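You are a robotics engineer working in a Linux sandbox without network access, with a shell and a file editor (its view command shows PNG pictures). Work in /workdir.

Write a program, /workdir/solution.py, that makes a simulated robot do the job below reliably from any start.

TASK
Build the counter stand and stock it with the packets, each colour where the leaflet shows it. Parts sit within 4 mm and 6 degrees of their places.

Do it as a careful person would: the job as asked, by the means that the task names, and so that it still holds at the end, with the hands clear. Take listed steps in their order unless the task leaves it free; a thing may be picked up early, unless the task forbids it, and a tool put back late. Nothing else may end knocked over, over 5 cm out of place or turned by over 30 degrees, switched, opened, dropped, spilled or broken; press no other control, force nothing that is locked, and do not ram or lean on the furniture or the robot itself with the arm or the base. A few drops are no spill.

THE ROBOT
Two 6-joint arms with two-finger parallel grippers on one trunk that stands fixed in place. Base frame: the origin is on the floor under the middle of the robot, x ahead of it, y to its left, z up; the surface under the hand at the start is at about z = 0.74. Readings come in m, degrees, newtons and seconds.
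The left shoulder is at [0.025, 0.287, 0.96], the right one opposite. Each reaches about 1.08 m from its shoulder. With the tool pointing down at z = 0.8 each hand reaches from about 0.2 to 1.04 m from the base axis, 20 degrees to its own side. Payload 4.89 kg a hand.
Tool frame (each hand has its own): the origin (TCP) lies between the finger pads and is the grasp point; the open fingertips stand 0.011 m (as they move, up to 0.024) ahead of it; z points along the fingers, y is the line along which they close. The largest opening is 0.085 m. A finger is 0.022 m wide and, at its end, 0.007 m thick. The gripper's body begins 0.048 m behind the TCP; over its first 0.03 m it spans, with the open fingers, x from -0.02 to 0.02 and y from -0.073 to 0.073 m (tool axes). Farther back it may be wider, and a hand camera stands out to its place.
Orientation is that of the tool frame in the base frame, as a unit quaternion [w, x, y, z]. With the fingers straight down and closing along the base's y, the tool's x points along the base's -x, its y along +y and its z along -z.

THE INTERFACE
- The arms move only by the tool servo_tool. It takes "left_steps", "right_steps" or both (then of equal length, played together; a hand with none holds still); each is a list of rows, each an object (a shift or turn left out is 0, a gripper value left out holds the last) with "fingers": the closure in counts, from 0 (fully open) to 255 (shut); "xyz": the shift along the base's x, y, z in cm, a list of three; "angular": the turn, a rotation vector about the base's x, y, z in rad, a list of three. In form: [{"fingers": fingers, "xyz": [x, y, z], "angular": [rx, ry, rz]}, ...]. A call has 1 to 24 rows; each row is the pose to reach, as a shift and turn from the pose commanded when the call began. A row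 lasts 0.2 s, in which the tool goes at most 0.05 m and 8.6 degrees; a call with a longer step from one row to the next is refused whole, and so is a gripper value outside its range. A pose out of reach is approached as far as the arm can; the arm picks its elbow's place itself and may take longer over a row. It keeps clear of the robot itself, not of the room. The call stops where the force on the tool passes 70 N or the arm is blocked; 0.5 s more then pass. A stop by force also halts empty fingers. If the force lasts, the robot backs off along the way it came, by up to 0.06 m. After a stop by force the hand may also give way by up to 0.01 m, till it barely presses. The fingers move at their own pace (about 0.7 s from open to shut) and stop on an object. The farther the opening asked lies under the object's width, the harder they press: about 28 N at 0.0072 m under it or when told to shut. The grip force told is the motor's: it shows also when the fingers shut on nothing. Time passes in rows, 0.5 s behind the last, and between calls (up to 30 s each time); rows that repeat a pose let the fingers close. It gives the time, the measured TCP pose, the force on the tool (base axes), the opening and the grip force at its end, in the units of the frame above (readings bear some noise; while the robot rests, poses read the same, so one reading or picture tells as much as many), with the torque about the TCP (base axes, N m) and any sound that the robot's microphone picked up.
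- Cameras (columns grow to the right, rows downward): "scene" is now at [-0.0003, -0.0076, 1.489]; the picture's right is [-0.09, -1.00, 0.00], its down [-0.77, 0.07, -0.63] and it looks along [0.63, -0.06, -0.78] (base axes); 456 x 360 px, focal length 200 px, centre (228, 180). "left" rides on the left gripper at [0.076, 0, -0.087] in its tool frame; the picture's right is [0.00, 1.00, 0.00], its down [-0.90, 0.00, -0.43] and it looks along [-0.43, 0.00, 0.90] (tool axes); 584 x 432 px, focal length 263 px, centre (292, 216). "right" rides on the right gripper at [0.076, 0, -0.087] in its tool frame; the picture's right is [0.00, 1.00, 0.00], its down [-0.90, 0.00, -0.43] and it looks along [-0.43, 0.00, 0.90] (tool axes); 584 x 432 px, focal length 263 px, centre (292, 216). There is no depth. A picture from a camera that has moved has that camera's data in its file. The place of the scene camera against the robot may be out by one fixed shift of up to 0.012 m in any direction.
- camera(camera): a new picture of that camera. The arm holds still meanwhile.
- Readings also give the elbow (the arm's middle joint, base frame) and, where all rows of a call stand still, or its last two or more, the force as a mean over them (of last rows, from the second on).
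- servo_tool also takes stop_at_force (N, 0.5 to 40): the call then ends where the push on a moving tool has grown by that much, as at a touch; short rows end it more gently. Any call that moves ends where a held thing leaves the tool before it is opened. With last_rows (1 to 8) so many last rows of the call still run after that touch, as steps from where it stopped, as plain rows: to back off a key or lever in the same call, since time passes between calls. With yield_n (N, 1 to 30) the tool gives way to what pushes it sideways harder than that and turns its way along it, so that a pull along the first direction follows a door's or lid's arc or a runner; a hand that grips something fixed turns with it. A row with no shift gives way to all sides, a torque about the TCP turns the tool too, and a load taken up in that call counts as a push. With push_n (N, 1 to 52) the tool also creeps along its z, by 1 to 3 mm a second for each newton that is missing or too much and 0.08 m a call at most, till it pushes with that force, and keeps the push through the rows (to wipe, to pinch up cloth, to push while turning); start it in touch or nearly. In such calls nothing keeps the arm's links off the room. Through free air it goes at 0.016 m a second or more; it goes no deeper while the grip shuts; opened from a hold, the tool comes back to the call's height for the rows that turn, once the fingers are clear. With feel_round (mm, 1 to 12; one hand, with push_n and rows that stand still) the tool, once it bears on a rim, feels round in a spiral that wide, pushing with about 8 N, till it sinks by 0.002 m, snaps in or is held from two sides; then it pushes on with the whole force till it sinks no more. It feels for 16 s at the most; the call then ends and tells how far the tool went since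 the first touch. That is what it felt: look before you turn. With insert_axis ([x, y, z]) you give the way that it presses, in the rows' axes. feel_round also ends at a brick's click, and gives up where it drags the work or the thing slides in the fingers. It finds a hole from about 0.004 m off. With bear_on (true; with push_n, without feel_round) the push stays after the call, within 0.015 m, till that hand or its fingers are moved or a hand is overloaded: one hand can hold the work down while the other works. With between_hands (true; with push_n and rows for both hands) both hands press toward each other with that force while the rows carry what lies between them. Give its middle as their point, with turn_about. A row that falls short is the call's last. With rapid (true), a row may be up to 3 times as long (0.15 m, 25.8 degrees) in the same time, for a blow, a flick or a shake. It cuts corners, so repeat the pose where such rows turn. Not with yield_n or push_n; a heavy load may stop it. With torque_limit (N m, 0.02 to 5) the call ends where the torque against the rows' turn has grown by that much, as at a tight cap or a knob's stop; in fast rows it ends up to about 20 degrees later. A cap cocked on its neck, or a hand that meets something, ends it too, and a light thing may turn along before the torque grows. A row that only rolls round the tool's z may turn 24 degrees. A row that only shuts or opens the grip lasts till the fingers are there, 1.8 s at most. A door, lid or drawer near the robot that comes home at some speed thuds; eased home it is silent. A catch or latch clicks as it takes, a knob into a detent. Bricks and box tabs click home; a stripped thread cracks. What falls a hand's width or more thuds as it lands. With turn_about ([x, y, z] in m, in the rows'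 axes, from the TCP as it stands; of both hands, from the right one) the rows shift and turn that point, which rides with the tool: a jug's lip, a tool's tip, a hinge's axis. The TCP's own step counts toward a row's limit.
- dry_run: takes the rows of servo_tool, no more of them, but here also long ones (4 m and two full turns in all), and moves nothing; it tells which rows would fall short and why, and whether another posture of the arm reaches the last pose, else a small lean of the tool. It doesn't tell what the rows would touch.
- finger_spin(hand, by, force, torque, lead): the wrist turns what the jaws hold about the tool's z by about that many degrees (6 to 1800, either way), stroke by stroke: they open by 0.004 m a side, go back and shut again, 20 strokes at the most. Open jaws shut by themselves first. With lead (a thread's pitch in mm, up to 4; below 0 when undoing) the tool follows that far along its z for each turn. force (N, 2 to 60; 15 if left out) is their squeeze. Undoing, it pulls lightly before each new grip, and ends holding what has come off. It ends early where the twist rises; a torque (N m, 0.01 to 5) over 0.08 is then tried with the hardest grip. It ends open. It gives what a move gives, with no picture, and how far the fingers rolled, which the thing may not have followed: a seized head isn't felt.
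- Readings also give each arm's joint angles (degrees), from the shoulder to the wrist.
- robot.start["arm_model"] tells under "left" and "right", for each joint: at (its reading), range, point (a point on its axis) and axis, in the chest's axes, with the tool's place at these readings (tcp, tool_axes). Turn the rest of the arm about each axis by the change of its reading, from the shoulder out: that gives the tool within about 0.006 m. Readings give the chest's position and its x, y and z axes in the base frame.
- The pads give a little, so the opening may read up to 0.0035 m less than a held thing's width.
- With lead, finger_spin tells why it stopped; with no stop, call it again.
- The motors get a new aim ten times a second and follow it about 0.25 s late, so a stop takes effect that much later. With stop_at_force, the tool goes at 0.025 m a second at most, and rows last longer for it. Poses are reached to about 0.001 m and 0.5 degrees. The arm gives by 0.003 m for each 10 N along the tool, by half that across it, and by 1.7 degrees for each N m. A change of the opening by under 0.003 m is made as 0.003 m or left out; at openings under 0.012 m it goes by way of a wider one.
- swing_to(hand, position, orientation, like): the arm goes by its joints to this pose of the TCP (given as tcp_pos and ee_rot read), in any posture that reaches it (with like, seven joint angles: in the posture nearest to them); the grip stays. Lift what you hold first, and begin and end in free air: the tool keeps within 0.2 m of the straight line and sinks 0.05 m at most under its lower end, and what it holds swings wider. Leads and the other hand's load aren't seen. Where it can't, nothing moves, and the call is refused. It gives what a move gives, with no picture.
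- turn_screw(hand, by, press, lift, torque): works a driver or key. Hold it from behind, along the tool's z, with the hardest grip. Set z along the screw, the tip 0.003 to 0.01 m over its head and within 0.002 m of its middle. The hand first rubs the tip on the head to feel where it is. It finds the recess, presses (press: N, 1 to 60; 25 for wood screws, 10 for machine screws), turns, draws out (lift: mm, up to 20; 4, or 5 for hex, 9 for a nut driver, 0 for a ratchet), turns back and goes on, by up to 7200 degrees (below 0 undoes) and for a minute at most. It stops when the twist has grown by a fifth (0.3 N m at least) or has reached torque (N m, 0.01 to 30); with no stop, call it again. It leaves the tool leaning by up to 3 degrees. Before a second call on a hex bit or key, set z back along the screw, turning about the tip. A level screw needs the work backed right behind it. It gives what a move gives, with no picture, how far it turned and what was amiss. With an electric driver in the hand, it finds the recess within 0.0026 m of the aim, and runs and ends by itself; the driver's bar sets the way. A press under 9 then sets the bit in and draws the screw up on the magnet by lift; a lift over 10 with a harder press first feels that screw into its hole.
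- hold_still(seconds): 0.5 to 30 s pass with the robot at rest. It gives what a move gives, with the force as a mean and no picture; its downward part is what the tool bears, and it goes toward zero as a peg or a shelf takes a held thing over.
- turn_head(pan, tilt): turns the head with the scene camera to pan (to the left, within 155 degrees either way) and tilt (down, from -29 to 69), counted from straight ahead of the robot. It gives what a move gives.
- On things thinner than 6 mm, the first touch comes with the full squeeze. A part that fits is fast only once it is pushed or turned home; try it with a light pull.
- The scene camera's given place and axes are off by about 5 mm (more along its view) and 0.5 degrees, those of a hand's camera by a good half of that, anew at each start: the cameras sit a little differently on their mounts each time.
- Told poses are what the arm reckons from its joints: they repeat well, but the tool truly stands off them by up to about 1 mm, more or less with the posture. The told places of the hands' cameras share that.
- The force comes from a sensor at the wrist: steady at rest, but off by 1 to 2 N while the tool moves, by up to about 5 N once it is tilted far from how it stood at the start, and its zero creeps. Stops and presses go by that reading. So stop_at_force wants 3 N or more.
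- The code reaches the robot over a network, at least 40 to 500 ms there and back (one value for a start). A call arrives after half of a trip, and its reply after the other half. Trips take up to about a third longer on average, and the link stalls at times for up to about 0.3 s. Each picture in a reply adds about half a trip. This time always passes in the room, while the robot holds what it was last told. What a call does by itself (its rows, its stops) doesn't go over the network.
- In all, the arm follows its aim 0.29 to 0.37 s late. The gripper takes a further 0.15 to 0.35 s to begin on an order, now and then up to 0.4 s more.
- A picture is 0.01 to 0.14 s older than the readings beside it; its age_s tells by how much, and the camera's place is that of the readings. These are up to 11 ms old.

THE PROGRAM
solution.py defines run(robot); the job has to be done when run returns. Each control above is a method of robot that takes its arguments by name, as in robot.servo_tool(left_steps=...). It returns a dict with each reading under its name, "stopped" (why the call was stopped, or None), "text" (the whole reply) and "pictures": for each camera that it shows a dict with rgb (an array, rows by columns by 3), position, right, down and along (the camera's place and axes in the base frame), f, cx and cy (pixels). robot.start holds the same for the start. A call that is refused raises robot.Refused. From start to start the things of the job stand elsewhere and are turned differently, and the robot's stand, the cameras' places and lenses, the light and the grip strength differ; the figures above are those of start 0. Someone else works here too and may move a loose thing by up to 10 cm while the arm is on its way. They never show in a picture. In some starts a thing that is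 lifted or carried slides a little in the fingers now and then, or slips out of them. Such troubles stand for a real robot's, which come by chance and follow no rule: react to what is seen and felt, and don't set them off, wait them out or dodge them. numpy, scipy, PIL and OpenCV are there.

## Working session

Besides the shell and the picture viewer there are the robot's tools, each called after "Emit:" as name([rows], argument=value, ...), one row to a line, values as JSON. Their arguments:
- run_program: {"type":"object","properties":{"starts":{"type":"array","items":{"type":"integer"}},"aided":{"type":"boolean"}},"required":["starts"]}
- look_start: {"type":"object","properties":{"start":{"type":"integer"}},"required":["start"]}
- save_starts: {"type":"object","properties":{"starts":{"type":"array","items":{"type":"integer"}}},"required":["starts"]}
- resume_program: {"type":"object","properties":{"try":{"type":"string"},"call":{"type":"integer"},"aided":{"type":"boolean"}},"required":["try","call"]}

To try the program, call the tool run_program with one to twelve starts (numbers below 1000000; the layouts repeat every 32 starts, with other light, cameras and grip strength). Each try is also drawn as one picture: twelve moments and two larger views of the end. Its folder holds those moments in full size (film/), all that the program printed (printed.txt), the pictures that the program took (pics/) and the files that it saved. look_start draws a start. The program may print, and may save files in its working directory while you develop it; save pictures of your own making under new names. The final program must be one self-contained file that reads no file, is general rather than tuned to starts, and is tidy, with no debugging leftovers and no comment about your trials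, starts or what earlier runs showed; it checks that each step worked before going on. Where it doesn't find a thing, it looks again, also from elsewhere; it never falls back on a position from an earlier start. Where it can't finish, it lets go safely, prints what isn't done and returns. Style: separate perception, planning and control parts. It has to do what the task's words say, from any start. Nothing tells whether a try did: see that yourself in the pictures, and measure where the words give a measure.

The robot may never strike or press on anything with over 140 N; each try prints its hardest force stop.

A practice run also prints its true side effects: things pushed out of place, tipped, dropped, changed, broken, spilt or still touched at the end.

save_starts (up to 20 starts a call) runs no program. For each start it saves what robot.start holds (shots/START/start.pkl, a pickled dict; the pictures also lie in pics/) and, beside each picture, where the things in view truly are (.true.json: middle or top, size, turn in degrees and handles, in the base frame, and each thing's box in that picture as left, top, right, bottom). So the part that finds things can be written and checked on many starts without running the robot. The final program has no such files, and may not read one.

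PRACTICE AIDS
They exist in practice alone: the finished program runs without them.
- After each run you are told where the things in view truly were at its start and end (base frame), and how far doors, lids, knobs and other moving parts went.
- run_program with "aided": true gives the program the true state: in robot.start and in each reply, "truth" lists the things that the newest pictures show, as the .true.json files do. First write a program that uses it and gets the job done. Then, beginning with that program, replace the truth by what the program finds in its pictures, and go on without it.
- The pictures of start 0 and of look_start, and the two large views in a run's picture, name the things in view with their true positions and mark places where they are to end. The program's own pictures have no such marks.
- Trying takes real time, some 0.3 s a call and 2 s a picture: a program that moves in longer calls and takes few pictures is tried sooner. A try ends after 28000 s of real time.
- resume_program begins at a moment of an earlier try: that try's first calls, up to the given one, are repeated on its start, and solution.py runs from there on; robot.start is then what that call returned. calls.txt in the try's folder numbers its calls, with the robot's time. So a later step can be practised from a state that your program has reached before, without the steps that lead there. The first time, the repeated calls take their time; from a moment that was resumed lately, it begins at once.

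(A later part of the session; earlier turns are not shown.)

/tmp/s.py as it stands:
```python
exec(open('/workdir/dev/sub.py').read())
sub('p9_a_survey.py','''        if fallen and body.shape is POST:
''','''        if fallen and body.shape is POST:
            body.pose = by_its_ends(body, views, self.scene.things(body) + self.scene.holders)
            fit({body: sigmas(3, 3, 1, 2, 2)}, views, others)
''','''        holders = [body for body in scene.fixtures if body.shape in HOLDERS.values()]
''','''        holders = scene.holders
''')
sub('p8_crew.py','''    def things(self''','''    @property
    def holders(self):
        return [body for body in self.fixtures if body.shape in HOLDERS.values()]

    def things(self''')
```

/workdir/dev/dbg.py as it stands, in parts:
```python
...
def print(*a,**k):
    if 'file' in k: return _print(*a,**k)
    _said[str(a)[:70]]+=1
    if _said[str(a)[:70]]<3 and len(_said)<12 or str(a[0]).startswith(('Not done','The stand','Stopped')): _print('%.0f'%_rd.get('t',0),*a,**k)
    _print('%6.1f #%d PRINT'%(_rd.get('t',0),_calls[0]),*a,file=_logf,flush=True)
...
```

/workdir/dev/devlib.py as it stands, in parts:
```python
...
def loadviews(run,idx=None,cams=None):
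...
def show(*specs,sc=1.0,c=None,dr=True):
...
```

Emit:
run_program(starts=[426,435,444,447,450,453,456,459], aided=true)

```text
start 426: the program ran to its end; ended at 505 s after 285 calls; force stops 0; side effects: none; picture: runs/037_start426/film.png
truly, at the start (base frame, m): stand base middle [0.605, -0.065, 0.761], turned -90.0 degrees; stepped side middle [0.589, 0.391, 0.791], turned -90.0 degrees; pocket shelf middle [0.649, 0.267, 0.751], turned 0.0 degrees; sign post middle [0.739, 0.391, 0.81], turned -90.0 degrees; stepped side middle [0.589, 0.351, 0.791], turned -90.0 degrees; pocket shelf middle [0.649, 0.164, 0.751], turned 0.0 degrees; sign post middle [0.739, 0.351, 0.81], turned -90.0 degrees; header sign middle [0.755, -0.365, 0.774], turned -90.0 degrees; shop packet middle [0.414, -0.424, 0.749], turned -34.0 degrees; shop packet middle [0.677, -0.266, 0.753], turned 175.0 degrees; shop packet middle [0.515, -0.365, 0.753], turned -85.0 degrees; shop packet middle [0.597, -0.45, 0.753], turned -95.0 degrees; shop packet middle [0.403, -0.313, 0.749], turned 119.0 degrees; shop packet middle [0.597, -0.365, 0.753], turned -85.0 degrees; shop packet middle [0.679, -0.45, 0.753], turned -95.0 degrees; shop packet middle [0.597, -0.28, 0.753], turned -90.0 degrees
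truly, at the end (base frame, m): stand base middle [0.605, -0.065, 0.761], turned -90.0 degrees; stepped side middle [0.628, 0.052, 0.79], turned -90.0 degrees; pocket shelf middle [0.668, -0.066, 0.831], turned -90.0 degrees; sign post middle [0.725, 0.02, 0.82], turned -90.0 degrees; stepped side middle [0.629, -0.182, 0.79], turned -90.0 degrees; pocket shelf middle [0.59, -0.065, 0.796], turned 90.0 degrees; sign post middle [0.725, -0.15, 0.82], turned -121.0 degrees; header sign middle [0.724, -0.066, 0.899], turned -90.0 degrees; shop packet middle [0.414, -0.424, 0.749], turned -34.0 degrees; shop packet middle [0.677, -0.266, 0.753], turned 175.0 degrees; shop packet middle [0.515, -0.365, 0.753], turned -85.0 degrees; shop packet middle [0.597, -0.45, 0.753], turned -95.0 degrees; shop packet middle [0.403, -0.313, 0.749], turned 119.0 degrees; shop packet middle [0.597, -0.365, 0.753], turned -85.0 degrees; shop packet middle [0.679, -0.45, 0.753], turned -95.0 degrees; shop packet middle [0.597, -0.28, 0.753], turned -90.0 degrees
360 header: the header slipped out of the right hand
505 Stopped: enough.
505 Not done: packets

start 435: the program ran to its end; ended at 821 s after 360 calls; force stops 0; side effects: none; picture: runs/037_start435/film.png
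truly, at the start (base frame, m): stand base middle [0.667, -0.068, 0.761], turned -92.0 degrees; stepped side middle [0.606, 0.384, 0.791], turned -88.0 degrees; pocket shelf middle [0.67, 0.262, 0.751], turned 2.0 degrees; sign post middle [0.755, 0.389, 0.81], turned -88.0 degrees; stepped side middle [0.607, 0.344, 0.791], turned -88.0 degrees; pocket shelf middle [0.674, 0.159, 0.751], turned 2.0 degrees; sign post middle [0.757, 0.349, 0.81], turned -88.0 degrees; header sign middle [0.805, -0.365, 0.774], turned -90.0 degrees; shop packet middle [0.565, -0.45, 0.753], turned -95.0 degrees; shop packet middle [0.729, -0.28, 0.753], turned -90.0 degrees; shop packet middle [0.422, -0.357, 0.749], turned -112.0 degrees; shop packet middle [0.647, -0.45, 0.753], turned -95.0 degrees; shop packet middle [0.565, -0.28, 0.753], turned -90.0 degrees; shop packet middle [0.647, -0.365, 0.753], turned -85.0 degrees; shop packet middle [0.729, -0.45, 0.753], turned -95.0 degrees; shop packet middle [0.647, -0.28, 0.753], turned -90.0 degrees
truly, at the end (base frame, m): stand base middle [0.667, -0.068, 0.761], turned -92.0 degrees; stepped side middle [0.694, 0.047, 0.79], turned -92.0 degrees; pocket shelf middle [0.729, -0.071, 0.831], turned -92.0 degrees; sign post middle [0.79, 0.012, 0.82], turned -86.0 degrees; stepped side middle [0.685, -0.187, 0.79], turned -92.0 degrees; pocket shelf middle [0.651, -0.068, 0.796], turned -92.0 degrees; sign post middle [0.783, -0.159, 0.82], turned -59.0 degrees; header sign middle [0.786, -0.073, 0.899], turned -92.0 degrees; shop packet middle [0.565, -0.45, 0.753], turned -95.0 degrees; shop packet middle [0.465, -0.234, 0.749], turned 57.0 degrees; shop packet middle [0.422, -0.357, 0.749], turned -112.0 degrees; shop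 packet middle [0.647, -0.45, 0.753], turned -95.0 degrees; shop packet middle [0.565, -0.279, 0.753], turned -90.0 degrees; shop packet middle [0.647, -0.365, 0.753], turned -85.0 degrees; shop packet middle [0.729, -0.45, 0.753], turned -95.0 degrees; shop packet middle [0.647, -0.28, 0.753], turned -90.0 degrees
252 upper shelf: the shelf is not where it was
522 header: the header slipped out of the right hand
647 header: no clear way for the right hand
820 Stopped: enough.
820 Not done: packets

start 444: the program ran to its end; ended at 666 s after 329 calls; force stops 0; side effects: gift napkin was pushed out of place; picture: runs/037_start444/film.png
truly, at the start (base frame, m): stand base middle [0.755, -0.215, 0.761], turned -90.0 degrees; stepped side middle [0.709, 0.237, 0.791], turned -88.0 degrees; pocket shelf middle [0.773, 0.115, 0.751], turned 2.0 degrees; sign post middle [0.859, 0.242, 0.81], turned -88.0 degrees; stepped side middle [0.711, 0.197, 0.791], turned -88.0 degrees; pocket shelf middle [0.777, 0.012, 0.751], turned 2.0 degrees; sign post middle [0.861, 0.202, 0.81], turned -88.0 degrees; header sign middle [0.905, -0.515, 0.774], turned -90.0 degrees; shop packet middle [0.665, -0.6, 0.753], turned -95.0 degrees; shop packet middle [0.852, -0.412, 0.753], turned -174.0 degrees; shop packet middle [0.562, -0.553, 0.749], turned -175.0 degrees; shop packet middle [0.747, -0.6, 0.753], turned -95.0 degrees; shop packet middle [0.665, -0.43, 0.753], turned -90.0 degrees; shop packet middle [0.747, -0.515, 0.753], turned -85.0 degrees; shop packet middle [0.747, -0.43, 0.753], turned -90.0 degrees; shop packet middle [0.829, -0.515, 0.753], turned -85.0 degrees
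truly, at the end (base frame, m): stand base middle [0.755, -0.215, 0.761], turned -90.0 degrees; stepped side middle [0.778, -0.098, 0.79], turned -90.0 degrees; pocket shelf middle [0.817, -0.215, 0.831], turned 90.0 degrees; sign post middle [0.876, -0.13, 0.82], turned -88.0 degrees; stepped side middle [0.779, -0.332, 0.79], turned -90.0 degrees; pocket shelf middle [0.739, -0.215, 0.796], turned -90.0 degrees; sign post middle [0.876, -0.3, 0.82], turned -118.0 degrees; header sign middle [0.877, -0.216, 0.899], turned 90.0 degrees; shop packet middle [0.852, -0.412, 0.753], turned -174.0 degrees; shop packet middle [0.747, -0.6, 0.753], turned -95.0 degrees; shop packet middle [0.665, -0.43, 0.753], turned -90.0 degrees; shop packet middle [0.747, -0.515, 0.753], turned -85.0 degrees; shop packet middle [0.829, -0.6, 0.753], turned -95.0 degrees; shop packet middle [0.747, -0.43, 0.753], turned -90.0 degrees; shop packet middle [0.829, -0.515, 0.753], turned -85.0 degrees; napkin middle [1.001, -0.092, 0.754], its own corners [[1.075, -0.206, 0.769], [1.085, -0.053, 0.741], [1.025, 0.024, 0.751], [0.919, -0.182, 0.741]], 27% lying open
430 header: the header slipped out of the right hand
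666 Stopped: enough.
666 Not done: packets

start 447: the program ran to its end; ended at 591 s after 301 calls; force stops 0; side effects: none; picture: runs/037_start447/film.png
truly, at the start (base frame, m): stand base middle [0.705, -0.115, 0.761], turned -90.0 degrees; stepped side middle [0.696, 0.341, 0.791], turned -93.0 degrees; pocket shelf middle [0.75, 0.214, 0.751], turned -3.0 degrees; sign post middle [0.846, 0.333, 0.81], turned -93.0 degrees; stepped side middle [0.694, 0.301, 0.791], turned -93.0 degrees; pocket shelf middle [0.744, 0.111, 0.751], turned -3.0 degrees; sign post middle [0.844, 0.293, 0.81], turned -93.0 degrees; header sign middle [0.855, -0.415, 0.774], turned -90.0 degrees; shop packet middle [0.417, -0.43, 0.749], turned 85.0 degrees; shop packet middle [0.779, -0.33, 0.753], turned -90.0 degrees; shop packet middle [0.514, -0.441, 0.749], turned 146.0 degrees; shop packet middle [0.697, -0.5, 0.753], turned -95.0 degrees; shop packet middle [0.511, -0.336, 0.749], turned 97.0 degrees; shop packet middle [0.697, -0.415, 0.753], turned -85.0 degrees; shop packet middle [0.779, -0.5, 0.753], turned -95.0 degrees; shop packet middle [0.671, -0.324, 0.753], turned -157.0 degrees
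truly, at the end (base frame, m): stand base middle [0.705, -0.115, 0.761], turned -90.0 degrees; stepped side middle [0.729, 0.002, 0.79], turned -90.0 degrees; pocket shelf middle [0.768, -0.115, 0.831], turned -90.0 degrees; sign post middle [0.825, -0.03, 0.82], turned -94.0 degrees; stepped side middle [0.728, -0.232, 0.79], turned -90.0 degrees; pocket shelf middle [0.689, -0.115, 0.796], turned -90.0 degrees; sign post middle [0.825, -0.2, 0.82], turned -153.0 degrees; header sign middle [0.826, -0.116, 0.899], turned -90.0 degrees; shop packet middle [0.417, -0.43, 0.749], turned 85.0 degrees; shop packet middle [0.78, -0.33, 0.753], turned -96.0 degrees; shop packet middle [0.514, -0.441, 0.749], turned 146.0 degrees; shop packet middle [0.697, -0.5, 0.753], turned -95.0 degrees; shop packet middle [0.511, -0.336, 0.749], turned 97.0 degrees; shop packet middle [0.697, -0.415, 0.753], turned -85.0 degrees; shop packet middle [0.671, -0.324, 0.753], turned -157.0 degrees; shop packet middle [0.779, -0.415, 0.753], turned -85.0 degrees
427 header: the header slipped out of the right hand
590 Stopped: enough.
590 Not done: packets

start 450: the program ran to its end; ended at 1134 s after 493 calls; force stops 0; side effects: none; picture: runs/037_start450/film.png
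truly, at the start (base frame, m): stand base middle [0.717, -0.114, 0.761], turned -95.0 degrees; stepped side middle [0.671, 0.34, 0.791], turned -92.0 degrees; pocket shelf middle [0.727, 0.214, 0.751], turned -2.0 degrees; sign post middle [0.821, 0.335, 0.81], turned -92.0 degrees; stepped side middle [0.67, 0.3, 0.791], turned -92.0 degrees; pocket shelf middle [0.723, 0.111, 0.751], turned -2.0 degrees; sign post middle [0.819, 0.295, 0.81], turned -92.0 degrees; header sign middle [0.855, -0.415, 0.774], turned -90.0 degrees; shop packet middle [0.469, -0.331, 0.749], turned 105.0 degrees; shop packet middle [0.779, -0.33, 0.753], turned -90.0 degrees; shop packet middle [0.611, -0.327, 0.753], turned -28.0 degrees; shop packet middle [0.697, -0.5, 0.753], turned -95.0 degrees; shop packet middle [0.489, -0.517, 0.749], turned -32.0 degrees; shop packet middle [0.697, -0.415, 0.753], turned -85.0 degrees; shop packet middle [0.779, -0.5, 0.753], turned -95.0 degrees; shop packet middle [0.697, -0.33, 0.753], turned -90.0 degrees
truly, at the end (base frame, m): stand base middle [0.714, -0.11, 0.761], turned -92.0 degrees; stepped side middle [0.74, 0.006, 0.79], turned -92.0 degrees; pocket shelf middle [0.776, -0.112, 0.831], turned -92.0 degrees; sign post middle [0.837, -0.029, 0.82], turned -93.0 degrees; stepped side middle [0.733, -0.227, 0.79], turned -92.0 degrees; pocket shelf middle [0.699, -0.109, 0.796], turned 88.0 degrees; sign post middle [0.831, -0.199, 0.82], turned -141.0 degrees; header sign middle [0.834, -0.113, 0.899], turned -92.0 degrees; shop packet middle [0.469, -0.331, 0.749], turned 105.0 degrees; shop packet middle [0.778, -0.335, 0.753], turned -91.0 degrees; shop packet middle [0.611, -0.33, 0.753], turned -29.0 degrees; shop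 packet middle [0.694, -0.504, 0.753], turned -96.0 degrees; shop packet middle [0.695, -0.419, 0.753], turned -86.0 degrees; shop packet middle [0.697, -0.334, 0.753], turned -91.0 degrees; shop packet middle [0.777, -0.42, 0.753], turned -86.0 degrees; napkin middle [0.961, -0.07, 0.755], its own corners [[1.065, -0.118, 0.741], [1.025, -0.011, 0.741], [0.995, 0.025, 0.741], [0.846, -0.156, 0.757]], 27% lying open
449 header: the header slipped out of the right hand
672 header: the fingers missed the header
770 header: the header was not found
910 lower shelf: the header slipped out of the left hand
1133 Stopped: enough.
1133 Not done: packets

start 453: the program ran to its end; ended at 990 s after 466 calls; force stops 0; side effects: none; picture: runs/037_start453/film.png
truly, at the start (base frame, m): stand base middle [0.612, -0.025, 0.761], turned -92.0 degrees; stepped side middle [0.56, 0.437, 0.791], turned -90.0 degrees; pocket shelf middle [0.62, 0.313, 0.751], turned 0.0 degrees; sign post middle [0.71, 0.437, 0.81], turned -90.0 degrees; stepped side middle [0.56, 0.397, 0.791], turned -90.0 degrees; pocket shelf middle [0.62, 0.21, 0.751], turned 0.0 degrees; sign post middle [0.71, 0.397, 0.81], turned -90.0 degrees; header sign middle [0.755, -0.315, 0.774], turned -90.0 degrees; shop packet middle [0.362, -0.438, 0.749], turned 83.0 degrees; shop packet middle [0.679, -0.23, 0.753], turned -90.0 degrees; shop packet middle [0.519, -0.376, 0.753], turned -86.0 degrees; shop packet middle [0.597, -0.4, 0.753], turned -95.0 degrees; shop packet middle [0.432, -0.255, 0.75], turned 139.0 degrees; shop packet middle [0.597, -0.315, 0.753], turned -85.0 degrees; shop packet middle [0.679, -0.4, 0.753], turned -95.0 degrees; shop packet middle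 [0.597, -0.23, 0.753], turned -90.0 degrees
truly, at the end (base frame, m): stand base middle [0.612, -0.025, 0.761], turned -92.0 degrees; stepped side middle [0.639, 0.091, 0.79], turned -93.0 degrees; pocket shelf middle [0.674, -0.028, 0.831], turned -92.0 degrees; sign post middle [0.735, 0.055, 0.82], turned -93.0 degrees; stepped side middle [0.63, -0.143, 0.79], turned -92.0 degrees; pocket shelf middle [0.596, -0.024, 0.796], turned 88.0 degrees; sign post middle [0.728, -0.115, 0.82], turned -28.0 degrees; header sign middle [0.731, -0.029, 0.899], turned -93.0 degrees; shop packet middle [0.362, -0.438, 0.749], turned 83.0 degrees; shop packet middle [0.684, -0.231, 0.753], turned -88.0 degrees; shop packet middle [0.535, -0.378, 0.753], turned -86.0 degrees; shop packet middle [0.613, -0.401, 0.753], turned -94.0 degrees; shop packet middle [0.432, -0.255, 0.749], turned 139.0 degrees; shop packet middle [0.603, -0.317, 0.753], turned -77.0 degrees; shop packet middle [0.684, -0.401, 0.753], turned -90.0 degrees; shop packet middle [0.611, -0.231, 0.753], turned -89.0 degrees
138 left side: the side slipped out of the left hand
489 header: the header slipped out of the right hand
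566 header: the fingers missed the header
730 header: the header slipped out of the right hand
989 Stopped: enough.
989 Not done: packets

start 456: the program ran to its end; ended at 44 s after 24 calls; force stops 0; side effects: none; picture: runs/037_start456/film.png
truly, at the start (base frame, m): stand base middle [0.805, 0.048, 0.761], turned -90.0 degrees; stepped side middle [0.76, 0.487, 0.791], turned -90.0 degrees; pocket shelf middle [0.82, 0.363, 0.751], turned 0.0 degrees; sign post middle [0.91, 0.487, 0.81], turned -90.0 degrees; stepped side middle [0.76, 0.447, 0.791], turned -90.0 degrees; pocket shelf middle [0.842, 0.256, 0.751], turned 2.0 degrees; sign post middle [0.91, 0.447, 0.81], turned -90.0 degrees; header sign middle [0.955, -0.265, 0.774], turned -90.0 degrees; shop packet middle [0.509, -0.215, 0.749], turned -142.0 degrees; shop packet middle [0.879, -0.18, 0.753], turned -90.0 degrees; shop packet middle [0.712, -0.284, 0.753], turned -97.0 degrees; shop packet middle [0.797, -0.35, 0.753], turned -95.0 degrees; shop packet middle [0.674, -0.429, 0.75], turned -178.0 degrees; shop packet middle [0.797, -0.265, 0.753], turned -85.0 degrees; shop packet middle [0.879, -0.35, 0.753], turned -95.0 degrees; shop packet middle [0.797, -0.18, 0.753], turned -90.0 degrees
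truly, at the end (base frame, m): stand base middle [0.805, 0.048, 0.761], turned -90.0 degrees; stepped side middle [0.76, 0.487, 0.791], turned -90.0 degrees; pocket shelf middle [0.82, 0.363, 0.751], turned 0.0 degrees; sign post middle [0.91, 0.487, 0.81], turned -90.0 degrees; stepped side middle [0.76, 0.447, 0.791], turned -90.0 degrees; pocket shelf middle [0.842, 0.256, 0.751], turned 2.0 degrees; sign post middle [0.91, 0.447, 0.81], turned -90.0 degrees; header sign middle [0.955, -0.265, 0.774], turned -90.0 degrees; shop packet middle [0.509, -0.215, 0.749], turned -142.0 degrees; shop packet middle [0.879, -0.18, 0.753], turned -90.0 degrees; shop packet middle [0.712, -0.284, 0.753], turned -97.0 degrees; shop packet middle [0.797, -0.35, 0.753], turned -95.0 degrees; shop packet middle [0.797, -0.265, 0.753], turned -85.0 degrees; shop packet middle [0.879, -0.35, 0.753], turned -95.0 degrees; shop packet middle [0.797, -0.18, 0.753], turned -90.0 degrees; shop packet middle [0.879, -0.265, 0.753], turned -85.0 degrees
44 Stopped: the pictures of the base don't agree.
44 Not done: right side, left side, lower shelf, upper shelf, right post, left post, header, packets

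start 459: the program ran to its end; ended at 870 s after 423 calls; force stops 0; side effects: none; picture: runs/037_start459/film.png
truly, at the start (base frame, m): stand base middle [0.655, -0.215, 0.761], turned -90.0 degrees; stepped side middle [0.621, 0.226, 0.791], turned -91.0 degrees; pocket shelf middle [0.66, 0.116, 0.751], turned 173.0 degrees; sign post middle [0.771, 0.222, 0.81], turned -91.0 degrees; stepped side middle [0.62, 0.186, 0.791], turned -91.0 degrees; pocket shelf middle [0.675, -0.003, 0.751], turned -1.0 degrees; sign post middle [0.77, 0.182, 0.81], turned -91.0 degrees; header sign middle [0.805, -0.515, 0.774], turned -90.0 degrees; shop packet middle [0.55, -0.418, 0.753], turned 96.0 degrees; shop packet middle [0.729, -0.43, 0.753], turned -90.0 degrees; shop packet middle [0.555, -0.604, 0.753], turned -137.0 degrees; shop packet middle [0.647, -0.6, 0.753], turned -95.0 degrees; shop packet middle [0.423, -0.497, 0.749], turned -169.0 degrees; shop packet middle [0.647, -0.515, 0.753], turned -85.0 degrees; shop packet middle [0.729, -0.6, 0.753], turned -95.0 degrees; shop packet middle [0.647, -0.43, 0.753], turned -90.0 degrees
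truly, at the end (base frame, m): stand base middle [0.655, -0.215, 0.761], turned -90.0 degrees; stepped side middle [0.678, -0.098, 0.79], turned -90.0 degrees; pocket shelf middle [0.717, -0.214, 0.832], turned 90.0 degrees; sign post middle [0.775, -0.13, 0.82], turned -92.0 degrees; stepped side middle [0.678, -0.331, 0.791], turned -90.0 degrees; pocket shelf middle [0.639, -0.215, 0.797], turned -90.0 degrees; sign post middle [0.775, -0.3, 0.82], turned -111.0 degrees; header sign middle [0.373, -0.224, 0.85], turned -88.0 degrees; shop packet middle [0.55, -0.418, 0.753], turned 96.0 degrees; shop packet middle [0.729, -0.43, 0.753], turned -90.0 degrees; shop packet middle [0.555, -0.604, 0.753], turned -137.0 degrees; shop packet middle [0.647, -0.6, 0.753], turned -95.0 degrees; shop packet middle [0.423, -0.497, 0.749], turned -169.0 degrees; shop packet middle [0.647, -0.515, 0.753], turned -85.0 degrees; shop packet middle [0.729, -0.6, 0.753], turned -95.0 degrees; shop packet middle [0.647, -0.43, 0.753], turned -90.0 degrees
95 right side: the side slipped out of the right hand
549 header: the header slipped out of the right hand
694 header: no clear way for the left hand
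708 header: no clear way for the left hand
870 Not done: header, packets
```

```bash
cd /workdir; cut -c1-260 runs/037_start456/log.txt; cd dev; python3 -c "
exec(open('devlib.py').read())
V,_=loadviews('037:456'); print(list(V))
show(('037:456',list(V)),sc=0.68,c=4,dr=True)
"
```

```text
   0.0 #0 CARRY_OUT
   0.0 #0 TABLE_CORNER
   1.8 #1   L 5 f 0  (720.1 435.1 1069.5 yaw 0.0 lean 0.0) d [ 0.1  0.1 -0.5] F [ 0.1 -0.6 -0.2] w 85.3 g 0.0
   1.8 #2    view 0 left
   4.2 #3   R 6 f 0  (720.2 -64.9 1069.8 yaw 0.1 lean 0.0) d [ 0.2  0.1 -0.2] F [-0.2  0.2  0.2] w 85.3 g 0.0
   4.2 #4    view 1 right
   6.8 #5   R 7 f 0  (710.1 -255.1 1069.4 yaw 0.1 lean 0.0) d [ 0.1 -0.1 -0.6] F [0.2 0.4 0.1] w 85.3 g 0.1
   6.8 #6    view 2 right
   9.2 #7   R 6 f 0  (559.7 -244.9 1070.3 yaw 0.1 lean 0.1) d [-0.3  0.1  0.3] F [ 0.6 -0.5  0.2] w 85.3 g 0.0
   9.2 #8    view 3 right
  11.7 #9   L 7 f 0  (720.0 235.2 1069.7 yaw 0.0 lean 0.0) d [ 0.   0.2 -0.3] F [-0.3 -0.2 -0.3] w 85.3 g 0.0
  11.7 #10    view 4 left
  11.7 #10 FIND base  
  11.7 #10    find base [0, 1, 2, 3, 4] 0.7s [('(824.5 53.6 741.1 yaw 0.2 lean 0.8)', np.float64(0.51))] guesses [0.68, 0.67, 0.66, 0.66, 0.65, 0.65, 0.65]
  11.7 #10 CALIBRATE
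  11.7 #10 PARK right
  15.7 #11   R 6 f None  (440.0 -344.6 1040.2 yaw 0.1 lean 0.1) d [0.  0.4 0.2] F [0.1 0.5 0.4] w 85.3 g 0.0
  18.4 #12   L 9 f 0  (831.3 60.3 980.7 yaw 45.1 lean 6.8) d [ 0.01 -0.08  0.06] F [-0.1 -1.  -0.8] w 85.3 g 0.0
  18.4 #13    view 5 left
  22.5 #14   L 14 f 0  (722.5 112.9 947.2 yaw -30.0 lean 27.7) d [0.41 0.19 0.82] F [ 0.9  0.5 -0.7] w 85.3 g 0.0
  22.5 #15    view 6 left
  26.6 #16   L 14 f 0  (831.8 81.0 978.8 yaw -105.2 lean 2.9) d [-0.13 -0.32 -0.16] F [-0.2 -0.4 -0.6] w 85.3 g 0.1
  26.6 #17    view 7 left
  26.6 #17 PARK left
  31.6 #18   L 19 f None  (439.7 560.0 1040.3 yaw 0.1 lean 0.2) d [-0.3  0.   0.3] F [ 0.  -0.9 -0.2] w 85.3 g 0.0
  36.0 #19   R 17 f 0  (818.6 57.3 918.7 yaw -30.0 lean 2.9) d [ 0.02  0.3  -0.12] F [0.6 0.2 0.3] w 85.3 g 0.1
  36.0 #20    view 8 right
  39.6 #21   R 12 f 0  (722.0 -5.5 947.2 yaw 29.9 lean 28.2) d [-0.09  0.04  0.82] F [ 0.3 -0.3  0.3] w 85.3 g 0.0
  39.6 #22    view 9 right
  43.5 #23   R 13 f 0  (841.5 -10.5 969.8 yaw 104.8 lean 13.0) d [-0.13 -0.16 -0.86] F [ 0.1 -0.3  0.3] w 85.3 g 0.0
  43.5 #24    view 10 right
  43.5 #24    fit [0, 1, 2, 3, 4, 5, 6, 7, 8, 9, 10] 0.2s ('left', array([ 1.42,  2.11, -0.48,  0.13, -0.5 ,  0.74])) ('right', array([ 1.14, -2.16,  7.91, -0.03, -0.71,  0.41]))
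  43.5 #24        base  (820.1 49.0 740.8 yaw -0.6 lean 0.3) by [-4.37 -4.56  0.79  0.15 -0.25 -0.78] seen 8476 m 0.49
  43.5 #24   !! calibrate Setback("the pictures of the base don't agree")
  43.5 #24   !! carry_out Setback("the pictures of the base don't agree")
  43.5 #24 PRINT Stopped: the pictures of the base don't agree.
  43.5 #24 PRINT Not done: right side, left side, lower shelf, upper shelf, right post, left post, header, packets
[0, 1, 2, 3, 4, 5, 6, 7, 8, 9, 10]
```

View /workdir/dev/a.png

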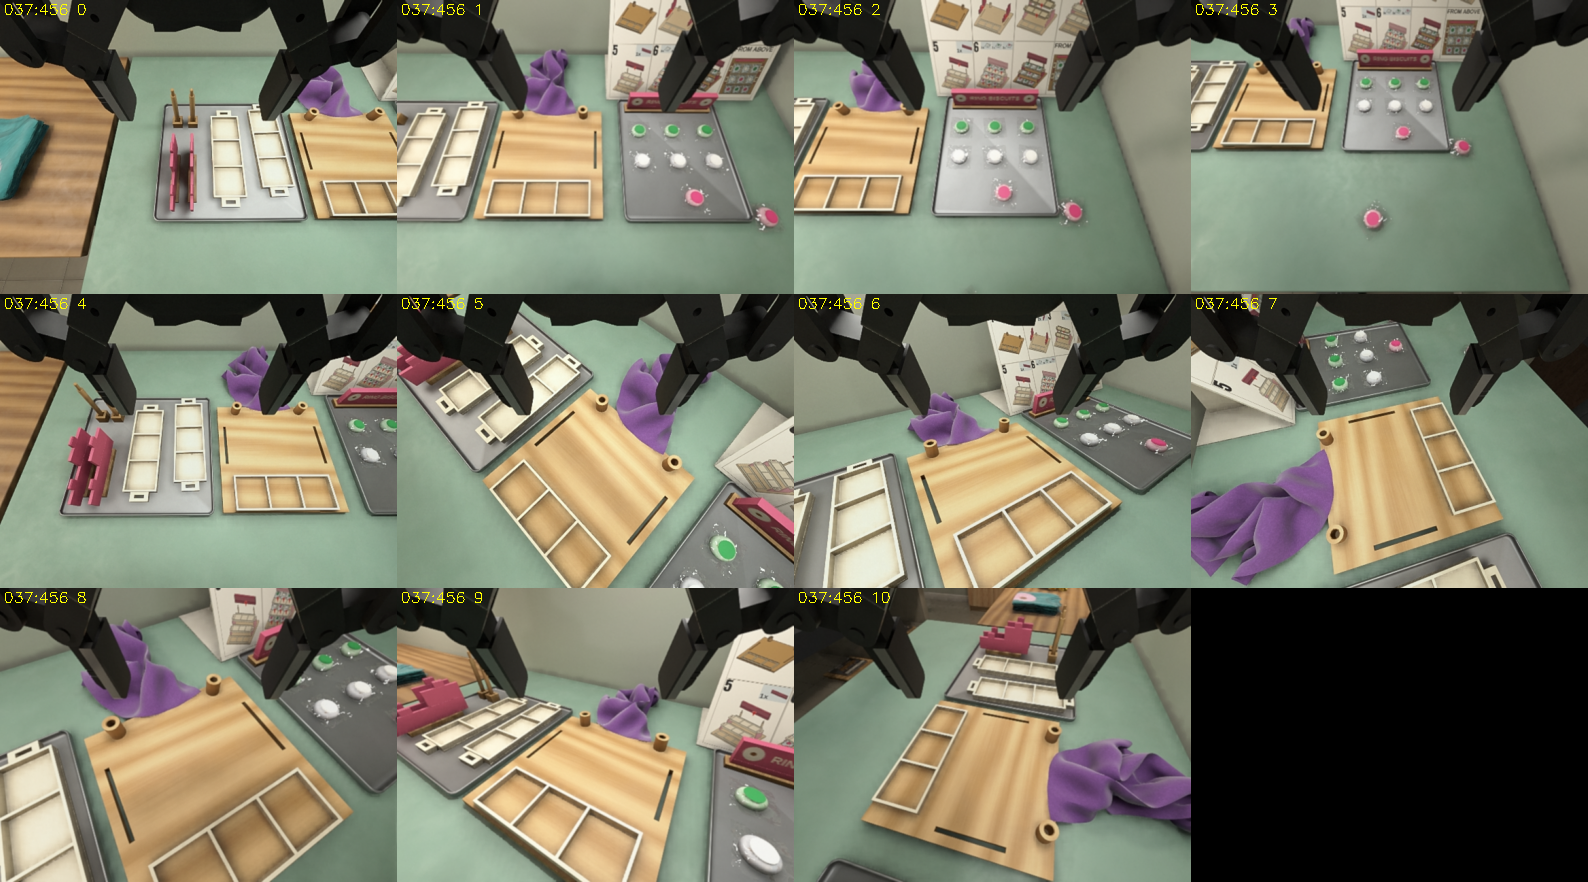

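```bash
cd /workdir/dev; sed -n 37,219p p4_find.py; sed -n 48,148p p3_fit.py; sed -n 200,372p p3_fit.py
```

```text
def around(point, radius):
    """A square area, as its lowest and highest x and y."""
    return np.array([point[:2] - radius, point[:2] + radius])


def evidence(view, shape, known=()):
    """How well each pixel suits a further body of the shape, and which pixels count.

    Known things of its colour are blanked out; but before the base a post still shows as a narrow bright strip.
    """
    share, covers = view.tinted(shape.tint), [body for body in known if body.shape.tint in (shape.tint, None)]
    for base in [body for body in covers if body.shape is BASE]:
        width = int(0.0125 * view.focal / np.linalg.norm(view.pose[:3, 3] - base.centre)) | 1
        ridges = cv2.morphologyEx(np.log(view.image[..., 0] + 6), cv2.MORPH_TOPHAT, np.ones((width, width)))
        share = share * np.clip(ridges / 0.07, view.free_of([base]), 1)
        covers[covers.index(base)] = Body(BASE_RIMS, base.pose)
    return share, view.free_of(covers)


def occupancy(views, signs, corner, cells):
    """For a level grid, how much the evidence of the views agrees that each point belongs to a body."""
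    flats = [view.flattened(share, shift(*corner), cells, CELL, mask) for view, (share, mask) in zip(views, signs)]
    share, shown = (np.array(column) for column in zip(*flats))
    count = shown.sum(0)
    mean = (share * shown).sum(0) / np.maximum(count, 1)
    least = np.where(shown, share, 1).min(0)
    sure = np.minimum(0.4 + 0.3 * count, 1) if len(views) > 1 else 1
    return np.where(count > 0, sure * (mean + least) / 2, 0.3).astype(np.float32)


def template(shape, rest):
    """Points well inside the resting shape, and points just beside it."""
    core = np.concatenate([lattice(*(np.array([low, high]) + np.minimum((high - low) / 2, 0.005) * [[1], [-1]]), 0.01)
                           for low, high in shape.blocks])
    halo = lattice(shape.bounds[0] - 0.01, shape.bounds[1] + 0.01, 0.007)
    halo = apply(rest, halo[~within(halo, shape.blocks, 0.007) & within(halo, shape.blocks, 0.013)])
    core = apply(rest, core)
    low, high = core[:, 2].min(), core[:, 2].max()
    halo = halo[(halo[:, 2] > low - 0.005) & (halo[:, 2] < high + (0.015 if high - low > 0.02 else 0.005))]
    draw = np.random.default_rng(0)
    far = np.linalg.norm(halo[:, :2] - core[:, :2].mean(0), axis=1) ** 4
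    return core[draw.permutation(len(core))[:90]], halo[draw.choice(len(halo), 90, p=far / far.sum())]


def upright_guesses(shape, views, floor, area, count):
    """The scores and poses, upright on the floor within the area, that the colours suit best."""
    pad = int(np.linalg.norm(np.abs(shape.bounds).max(0) + 0.02) / CELL)
    spots = np.ceil((area[1] - area[0]) / CELL).astype(int)
    stride = 1 if shape is POST else 2
    signs = [evidence(view, shape) for view in views]

    @cache
    def layer(index):
        return occupancy(views, signs, (*(area[0] - pad * CELL), TABLE + index * LAYER), spots + 2 * pad)

    def mean_at(points):
        cells = np.round((points - TABLE * UP) / [CELL, CELL, LAYER]).astype(int) + [pad, pad, 0]
        return sum(layer(k)[i:i + spots[0]:stride, j:j + spots[1]:stride] for i, j, k in cells) / len(cells)

    core, halo = template(shape, shift(z=floor))
    yaws = np.arange(0, max(shape.period, 1), 4)
    scores = np.array([mean_at(apply(turn("z", yaw), core)) - 0.8 * mean_at(apply(turn("z", yaw), halo))
                       for yaw in yaws])
    peaks = (scores == maximum_filter(scores, (7, 9, 9), mode=("wrap", "nearest", "nearest"))) & (scores > 0.15)
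    found = [(scores[k, i, j], upright(*(area[0] + CELL * stride * np.array([i, j])), floor, yaws[k]))
             for k, i, j in np.argwhere(peaks)]
    return sorted(found, key=lambda guess: -guess[0])[:count]


def relief(bodies, corner, cells):
    """For a level grid, about how high the bodies rise over the table."""
    points = np.concatenate([apply(body.lying, lattice(*corners, 0.02)) for body in bodies
                             for corners in body.shape.blocks]) - corner
    spots = np.round(points[:, :2] / CELL).astype(int)
    inside, heights = ((spots >= 0) & (spots < cells)).all(1), np.zeros(cells)
    np.maximum.at(heights, tuple(spots[inside].T), points[inside, 2])
    return maximum_filter(heights, 15)


def tumbled_guesses(shape, views, area, known, count):
    """The same for any way of lying on the table or on the known bodies, by a random search."""
    draw = np.random.default_rng(0)
    flat = min(RESTS[shape], key=lambda rest: apply(rest, shape.middle)[2])
    flat = moved(flat, *-apply(flat, shape.middle))
    core, halo = template(shape, flat)
    points = np.concatenate([core, halo])
    corner, steps = np.r_[area[0], TABLE], np.array([CELL, CELL, LAYER / 2])
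    signs, cells = [evidence(view, shape, known) for view in views], np.ceil((area[1] - area[0]) / CELL).astype(int)
    volume = np.stack([occupancy(views, signs, corner + height * UP, cells)
                       for height in np.arange(0, 0.2, steps[2])], -1)
    ground = relief(known, corner, cells) / steps[2]

    def score(poses):
        spots = (poses[:, :3, :3] @ points.T + poses[:, :3, 3:] - corner[:, None]) / steps[:, None]
        values = map_coordinates(volume, spots.swapaxes(0, 1), order=1)
        x, y, z = spots[:, :, :len(core)].swapaxes(0, 1)
        afloat = (z - map_coordinates(ground, (x, y), order=0)).min(1) - 10
        amiss = np.maximum(-z.min(1), 0) + np.maximum(afloat, 0)
        return values[:, :len(core)].mean(1) - 0.8 * values[:, len(core):].mean(1) - 0.05 * amiss

    size = 24000
    poses = np.tile(np.eye(4), (size, 1, 1))
    tilts = draw.normal(size=(size, 2)) * draw.choice([3, 15, 90], (size, 1)) + 180 * draw.integers(2, size=(size, 2))
    poses[:, :3, :3] = Rotation.from_euler("xyz", np.c_[tilts, draw.uniform(0, 360, size)], degrees=True).as_matrix()
    weights = np.maximum(volume - 0.3, 1e-3).ravel().astype(float) ** 3
    voxels = np.array(np.unravel_index(draw.choice(volume.size, size, p=weights / weights.sum()), volume.shape)).T
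    poses[:, :3, 3] = corner + steps * voxels - dot(poses[:, :3, :3], draw.choice(core, size)[:, None, :])
    poses = poses[np.argsort(-score(poses))[:400]]
    scores = score(poses)
    for scale in np.geomspace(1, 0.08, 160):
        rivals = poses @ twist(scale * sigmas(10, 10, 6, 10, 10, 12) * draw.normal(size=(len(poses), 6)))
        rival_scores = score(rivals)
        better = rival_scores > scores
        poses[better], scores[better] = rivals[better], rival_scores[better]
    found = []
    for index in np.argsort(-scores):
        pose = poses[index] @ flat
        skin = apply(pose, shape.skin)
        if len(found) < count and all(cdist(skin, apply(other, shape.skin)).min(1).max() > 0.02 for _, other in found):
            found.append((scores[index], pose))
    return found


def overlap(a, b):
    """The share of one body that lies in or right at another that it could be mistaken for."""
    if a.shape.tint is CRIMSON and b.shape.tint is not CRIMSON:
        return 0.0
    return within(apply(inverse(b.lying) @ a.lying, a.shape.skin), b.shape.blocks, 0.002).mean()


def print_height(body, views):
    """How much paler the upper half of the header's faces is than the lower, where there is no print."""
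    total = 0.0
    for view in views:
        face = 0.007 * np.sign(apply(inverse(body.lying), view.pose[:3, 3])[0])
        upper = lattice(np.array([face, -0.1, 0.036]), np.array([face, 0.1, 0.048]), 0.004)
        pixels = np.array([view.project(apply(body.lying, spots)) for spots in (upper, upper - 0.024 * UP)])
        redness = hues(view.sample(pixels))[0]
        total += (redness[1] - redness[0])[view.shows(pixels[0]) & view.shows(pixels[1])].sum()
    return total


def right_way_round(body, play, views, others):
    """The body, or one of its look-alikes if that suits the views better."""
    rivals = [Body(body.shape, body.pose @ turned) for turned in look_alikes(body.shape)]
    for rival in rivals:
        fit({rival: play}, views, others, sway=ROUGH)
    return max([body, *rivals], key=lambda one: print_height(one, views) if one.shape is HEADER else one.merit)


def by_its_ends(post, views, known):
    """The post's pose, slid along itself or turned end over end to suit the width that the views show along it."""
    stations, slides = np.arange(-50, 183), np.arange(-35, 36)
    along = stations - slides[:, None]
    profiles = np.interp([along, 132 - along], (-1, 1, 114, 116, 131, 133), (0, 1, 1, 0.62, 0.62, 0))
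    misfits = 0.03 * np.abs(slides) + [[0], [1]]
    for view in views:
        x, y, _ = apply(inverse(post.pose), view.pose[:3, 3])
        strip = post.pose @ turn("z", np.degrees(np.arctan2(y, x))) @ turn("y", -90) @ shift(stations[0] * MM, -0.011)
        image, mask = evidence(view, POST, known)
        share, shown = view.flattened(image, strip, (len(stations), 23), MM, mask)
        widths, seen = share.sum(1), shown.all(1)
        shaft = widths[seen & (np.abs(stations - 66) < 45)]
        if len(shaft) > 15 and np.median(shaft) > 8:
            misfits = misfits + np.abs(profiles - widths / np.median(shaft))[..., seen].sum(-1)
    flipped, slide = np.unravel_index(misfits.argmin(), misfits.shape)
    return post.pose @ shift(z=slides[slide] * MM) @ (look_alikes(POST)[0] if flipped else np.eye(4))


def find_parts(shape, guesses, play, views, count, known=(), fixtures=()):
    """Up to count bodies of the shape, other than the known ones, whose edges the views bear out."""
    tried, found, others = [], [], [*known, *fixtures]
    for score, pose in guesses:
        body = Body(shape, pose)
        if all(overlap(body, other) < 0.5 for other in known):
            fit({body: play}, views, others, sway=ROUGH)
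            if body.seen > 40:
                tried.append((body.matched + score, body))
    for merit, body in sorted(tried, key=lambda entry: -entry[0]):
        apart = all(overlap(body, other) < 0.4 for other in [*found, *known])
        if len(found) < count and apart and merit > (1.23 if shape is POST else 0.95):
            found.append(right_way_round(body, play, views, others))
    return [body for body in found if body.matched > 0.35]
MOUNT = shift(0.0763, 0, -0.0866) @ turn("y", -25.49) @ turn("z", 90)


class Camera:
    """A camera, how it truly sits against the place that the robot tells, and its colour cast."""

    def __init__(self, name):
        self.name, self.error, self.gain = name, np.eye(4), None

    def balanced(self, image):
        """The image without the cast, which the first picture of the table top, the greenest wide area, tells."""
        if self.gain is None:
            both = np.stack(hues(cv2.blur(image, (7, 7))), -1)
            plausible = (np.abs(both - TABLE_HUES).max(-1) < 0.14) & (image[..., 1] > 60)
            greenness = (both[..., 1] - both[..., 0]) * plausible
            level = np.percentile(greenness, 97)
            if level < 0.16:
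                return image
            red, yellow = TABLE_HUES - np.median(both[greenness > level - 0.07], axis=0)
            self.gain = np.exp([red, 0, -yellow]).astype(np.float32)
        return image * self.gain


class View:
    """One picture. From a hand, it comes with both tools' poses, its own opening and the other arm."""

    def __init__(self, camera, picture, tools=None, opening=None, other_arm=()):
        self.camera, self.tools = camera, dict(tools or {})
        self.told = shift(*picture["position"])
        axes = np.array([picture["right"], picture["down"], picture["along"]]).T
        self.told[:3, :3] = Rotation.from_matrix(axes).as_matrix()
        self.focal, self.centre = picture["f"], np.array([picture["cx"], picture["cy"]]) - 0.5
        self.image = camera.balanced(cv2.GaussianBlur(picture["rgb"].astype(np.float32), (0, 0), 0.6))
        self.free = np.ones(self.image.shape[:2], np.uint8)
        self._tinted = {}
        if tools:
            tool = self.told @ inverse(MOUNT)
            tool[:3, 3] = tools[camera.name][:3, 3]
            self.tools[camera.name], self.told = tool, tool @ MOUNT
            self._mask_robot(tool, opening, other_arm)

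    @property
    def pose(self):
        return self.told @ self.camera.error

    def pixels(self, local):
        return self.focal * local[..., :2] / np.maximum(local[..., 2:], 1e-3) + self.centre

    def project(self, points):
        return self.pixels(apply(inverse(self.pose), points))

    def sample(self, pixels):
        grid = np.asarray(pixels, np.float32)
        return cv2.remap(self.image, grid[..., 0], grid[..., 1], cv2.INTER_LINEAR)

    def tinted(self, tint):
        if tint not in self._tinted:
            self._tinted[tint] = tint(self.image).astype(np.float32)
        return self._tinted[tint]

    def flattened(self, image, frame, cells, step, free=None):
        """The image laid on a grid in the frame's x-y plane (rows along x), and where it shows."""
        plane = (inverse(self.pose) @ frame)[:3][:, [1, 0, 3]] * [step, step, 1]
        lens = np.array([[self.focal, 0, self.centre[0]], [0, self.focal, self.centre[1]], [0, 0, 1]])
        flat, shown = (cv2.warpPerspective(picture, lens @ plane, (int(cells[1]), int(cells[0])),
                                           flags=cv2.INTER_LINEAR | cv2.WARP_INVERSE_MAP)
                       for picture in (image, self.free if free is None else free))
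        depth = np.add.outer(plane[2, 1] * np.arange(cells[0]), plane[2, 0] * np.arange(cells[1]))
        return flat, (shown > 0) & (depth + plane[2, 2] > 0.03)

    def shows(self, pixels):
        columns, rows = np.round(np.clip(pixels, -9, 9999)).astype(int).T
        height, width = self.free.shape
        inside = (columns > 3) & (columns < width - 4) & (rows > 3) & (rows < height - 4)
        return inside & (self.free[rows.clip(0, height - 1), columns.clip(0, width - 1)] > 0)

    def free_of(self, bodies):
        """The pixels that show neither the robot nor these bodies."""
        free = self.free.copy()
        for body in bodies:
            for corners in body.shape.blocks:
                self._blank(free, apply(body.pose_with(self.tools), lattice(*corners, 0.07)))
        return free

    def _blank(self, mask, points):
        local = apply(inverse(self.pose), points)
        pixels = self.pixels(local[local[:, 2] > 0])
        if len(pixels) > 2:
            cv2.fillConvexPoly(mask, cv2.convexHull(np.round(pixels.clip(-3e4, 3e4)).astype(np.int32)), 0)

    def _mask_robot(self, tool, opening, other_arm):
        for corners in gripper_hulls(opening):
            self._blank(self.free, apply(tool, corners))
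        for *centre, radius in other_arm:
            local = apply(inverse(self.pose), centre)
            if local[2] > 0.4 * np.linalg.norm(local):
                size = self.focal * radius * np.linalg.norm(local) / local[2] ** 2
                cv2.circle(self.free, self.pixels(local).round().astype(int).tolist(), round(size), 0, -1)
        self.free = cv2.erode(self.free, np.ones((7, 7), np.uint8))




@dataclass
class EdgeMatch:
    points: np.ndarray
    normals: np.ndarray
    targets: np.ndarray
    weights: np.ndarray


def visible_edges(body, view, others):
    """The body's edge samples in view: points, their pixels and the outward image normals.

    An outline doesn't show against a body of the same colour behind it.
    """
    pose = body.pose_with(view.tools)
    to_camera = inverse(view.pose) @ pose
    points, tangents, outward = body.shape.edges(inverse(to_camera)[:3, 3], pose[2, :3])
    local = apply(to_camera, points)
    pixels = view.pixels(local)
    along = view.pixels(apply(to_camera, points + MM * tangents)) - pixels
    away = view.pixels(apply(to_camera, points + MM * outward)) - pixels
    normals = unit(along[:, ::-1] * [1, -1])
    normals *= np.sign((normals * away).sum(1))[:, None]
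    keep = (local[:, 2] > 0.03) & view.shows(pixels)
    keep &= np.linalg.norm(along, axis=1) > 0.25 * MM * view.focal / np.maximum(local[:, 2], 0.03)
    bodies = [body] + [other for other in others if other is not body]
    keep[keep] = ~hidden(apply(pose, points[keep]), view.pose[:3, 3], bodies, view.tools)
    if body.shape.tint is CRIMSON:
        alike, spots = [other for other in bodies[1:] if other.shape.tint is CRIMSON], apply(pose, points[keep])
        keep[keep] = ~hidden(spots, 2 * spots - view.pose[:3, 3], alike, view.tools)
    return points[keep], pixels[keep], normals[keep]


def match_edges(body, view, others, reach):
    """Looks across each edge sample, up to reach pixels, for the edge in the picture."""
    points, pixels, normals = visible_edges(body, view, others)
    if not len(points):
        return None
    offsets = np.arange(-reach - 1.5, reach + 1.51, 0.5)
    colours = view.sample(pixels[:, None, :] + offsets[None, :, None] * normals[:, None, :])
    fall = body.shape.edge_strength(points, colours)
    before, here, after = fall[:, :-2], fall[:, 1:-1], fall[:, 2:]
    places = offsets[2:-2]
    merit = np.where((here >= before) & (here > after), here, 0) / (1 + (places / reach) ** 2)
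    best = merit.argmax(1)
    rows = np.arange(len(points))
    a, b, c = before[rows, best], here[rows, best], after[rows, best]
    place = places[best] + 0.25 * (c - a) / np.maximum(2 * b - a - c, 1e-3)
    strength = np.where(merit[rows, best] > 0, b, 0)
    weights = np.clip((strength - 2.5) / 8.0, 0, 1)
    return EdgeMatch(points, normals, pixels + np.clip(place, -reach, reach)[:, None] * normals, weights)


def edge_errors(match, body, view):
    """Pixel errors across the edges, and how twists of the body, its parent and the camera change them."""
    to_camera = inverse(view.pose) @ body.pose_with(view.tools)
    local = apply(to_camera, match.points)
    errors = ((view.pixels(local) - match.targets) * match.normals).sum(1)
    depth = np.maximum(local[:, 2:], 0.01)
    slope = view.focal / depth * np.c_[match.normals, -(match.normals * local[:, :2]).sum(1) / depth[:, 0]]
    own = slope @ to_camera[:3, :3]
    above = own @ body.pose[:3, :3].T
    return errors, {body: np.c_[own, np.cross(match.points, own)],
                    body.parent: np.c_[above, np.cross(apply(body.pose, match.points), above)],
                    view.camera: -np.c_[slope, np.cross(local, slope)]}


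def sigmas(x=0.0, y=0.0, z=0.0, roll=0.0, pitch=0.0, yaw=0.0):
    """How far (mm, degrees) a pose may be from its guess, along and about its own axes."""
    return np.r_[np.array([x, y, z]) * MM, np.radians([roll, pitch, yaw])]


ROUGH = sigmas(2.5, 2.5, 2.5, 0.4, 0.4, 0.4)
STEADY = sigmas(0.4, 0.4, 0.4, 0.08, 0.08, 0.08)
SCATTER = np.random.default_rng(0).normal(size=(40, 6))


def fit(freedoms, views, others=(), reaches=(7, 5, 3, 2, 2), cameras=(), sway=STEADY, anchor=None):
    """Fits the poses of bodies, and the errors of cameras, to the edges in the views.

    freedoms maps each body to its sigmas; sway is how far the told pose of each view but the
    anchor may be out. Each body is left with the count of its samples in view and the share
    of them that met an edge.
    """
    bodies = list(freedoms)
    everything = bodies + [other for other in others if other not in freedoms]
    column = {thing: slice(6 * i, 6 * i + 6) for i, thing in enumerate(bodies + list(cameras) + list(views))}
    prior = np.concatenate([freedoms[body] for body in bodies] + [sigmas(3, 3, 3, 0.5, 0.5, 0.5)] * len(cameras)
                           + [sway * (view is not anchor) for view in views])
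    stiffness = 1 / np.maximum(prior, 1e-8) ** 2
    start = {body: body.pose for body in bodies} | {camera: camera.error for camera in cameras}
    told = {view: view.told for view in views}
    state = np.zeros(len(prior))
    for reach in reaches:
        matches = [(body, view, match_edges(body, view, everything, reach)) for view in views for body in bodies]
        for _ in range(3):
            normal, slope = np.diag(stiffness), stiffness * state
            tally = {body: np.zeros(2) for body in bodies}
            for body, view, match in (entry for entry in matches if entry[2] is not None):
                errors, changes = edge_errors(match, body, view)
                changes[view] = changes[view.camera]
                things = [thing for thing in changes if thing in column]
                places = np.r_[tuple(column[thing] for thing in things)]
                rows = np.hstack([changes[thing] for thing in things])
                weights = match.weights / (1 + (errors / (0.25 * reach)) ** 2)
                normal[np.ix_(places, places)] += rows.T @ (rows * weights[:, None])
                slope[places] += rows.T @ (errors * weights)
                tally[body] += len(errors), ((np.abs(errors) < 1.2) & (match.weights > 0.15)).sum()
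            state = state - np.linalg.solve(normal, slope)
            for body in bodies:
                body.pose = start[body] @ twist(state[column[body]])
            for camera in cameras:
                camera.error = start[camera] @ twist(state[column[camera]])
            for view in views:
                view.told = told[view] @ twist(state[column[view]])
    for view in views:
        view.told = told[view]
    for body in bodies:
        body.seen, body.matched = int(tally[body][0]), tally[body][1] / max(tally[body][0], 1)


def fit_best(body, guesses, play, views, others, least_match=0.0, **options):
    """Fits one body; if much of it meets no edge, again from the guesses, and keeps a clearly better outcome."""
    def outcome(pose):
        body.pose = pose
        fit({body: play}, views, others, **options)
        return body.merit, body.pose, body.seen, body.matched

    best = outcome(body.pose)
    if body.seen > 20 and body.matched < 0.8:
        rival = max(map(outcome, guesses), key=lambda result: result[0])
        if rival[0] > best[0] + 0.12 * best[2] and rival[3] > least_match:
            best = rival
    _, body.pose, body.seen, body.matched = best


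def fit_widely(body, play, views, others, **options):
    """Fits a body that may be well off its pose; a held one may have slid along the pads and swung between them."""
    if body.holder is not None and body.shape not in PACKETS:
        fit_best(body, twist(sigmas(10, 0, 10, 0, 15) * SCATTER) @ body.pose, play, views, others, 0.65, **options)
    else:
        fit_best(body, body.pose @ twist(2 * play * SCATTER), play, views, others, **options)


def fit_tumbled(body, views, others):
    """Fits a body whose pose is but roughly known, from guesses scattered about the best one so far."""
    middle = shift(*body.shape.middle)
    spans = (body.shape.skin - body.shape.middle).var(0)
    play = np.r_[1, 1, 1, 0.8 / np.sqrt(spans.sum() - spans)]
    for spread, scatter in ((0.012, SCATTER), (0.012, -SCATTER), (0.007, SCATTER)):
        guesses = body.pose @ middle @ twist(spread * play * scatter) @ inverse(middle)
        fit_best(body, guesses, 0.005 * play, views, others, sway=ROUGH)


def play_in_grip(body):
    """The sigmas of a held body: it may slide along the pads and turn about the closing axis."""
    closing = np.abs(body.pose[1, :3]) > 0.7
    slide = np.where(closing, 0.6, (5, 5, 1) if body.shape in (POST, *PACKETS) else 5)
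    return sigmas(*slide, *np.where(closing, 5, 0.6) * (body.shape not in PACKETS))


def play_at_rest(body):
    """The sigmas of a body that has been measured where it lies: it may be a little off sideways."""
    vertical = np.abs(body.pose[2, :3]) > 0.7
    return sigmas(*np.where(vertical, 0.1, 2), *np.where(vertical, 1, 0.2) * (body.shape not in PACKETS))


def play_in_seat(body):
    """The sigmas of a body that has just been let go in its place."""
    if body.shape in PACKETS:
        return sigmas(3, 3, 3)
    return sigmas(1, 1, 1.5, 1, 1, 1 if body.shape.period else 0)
```

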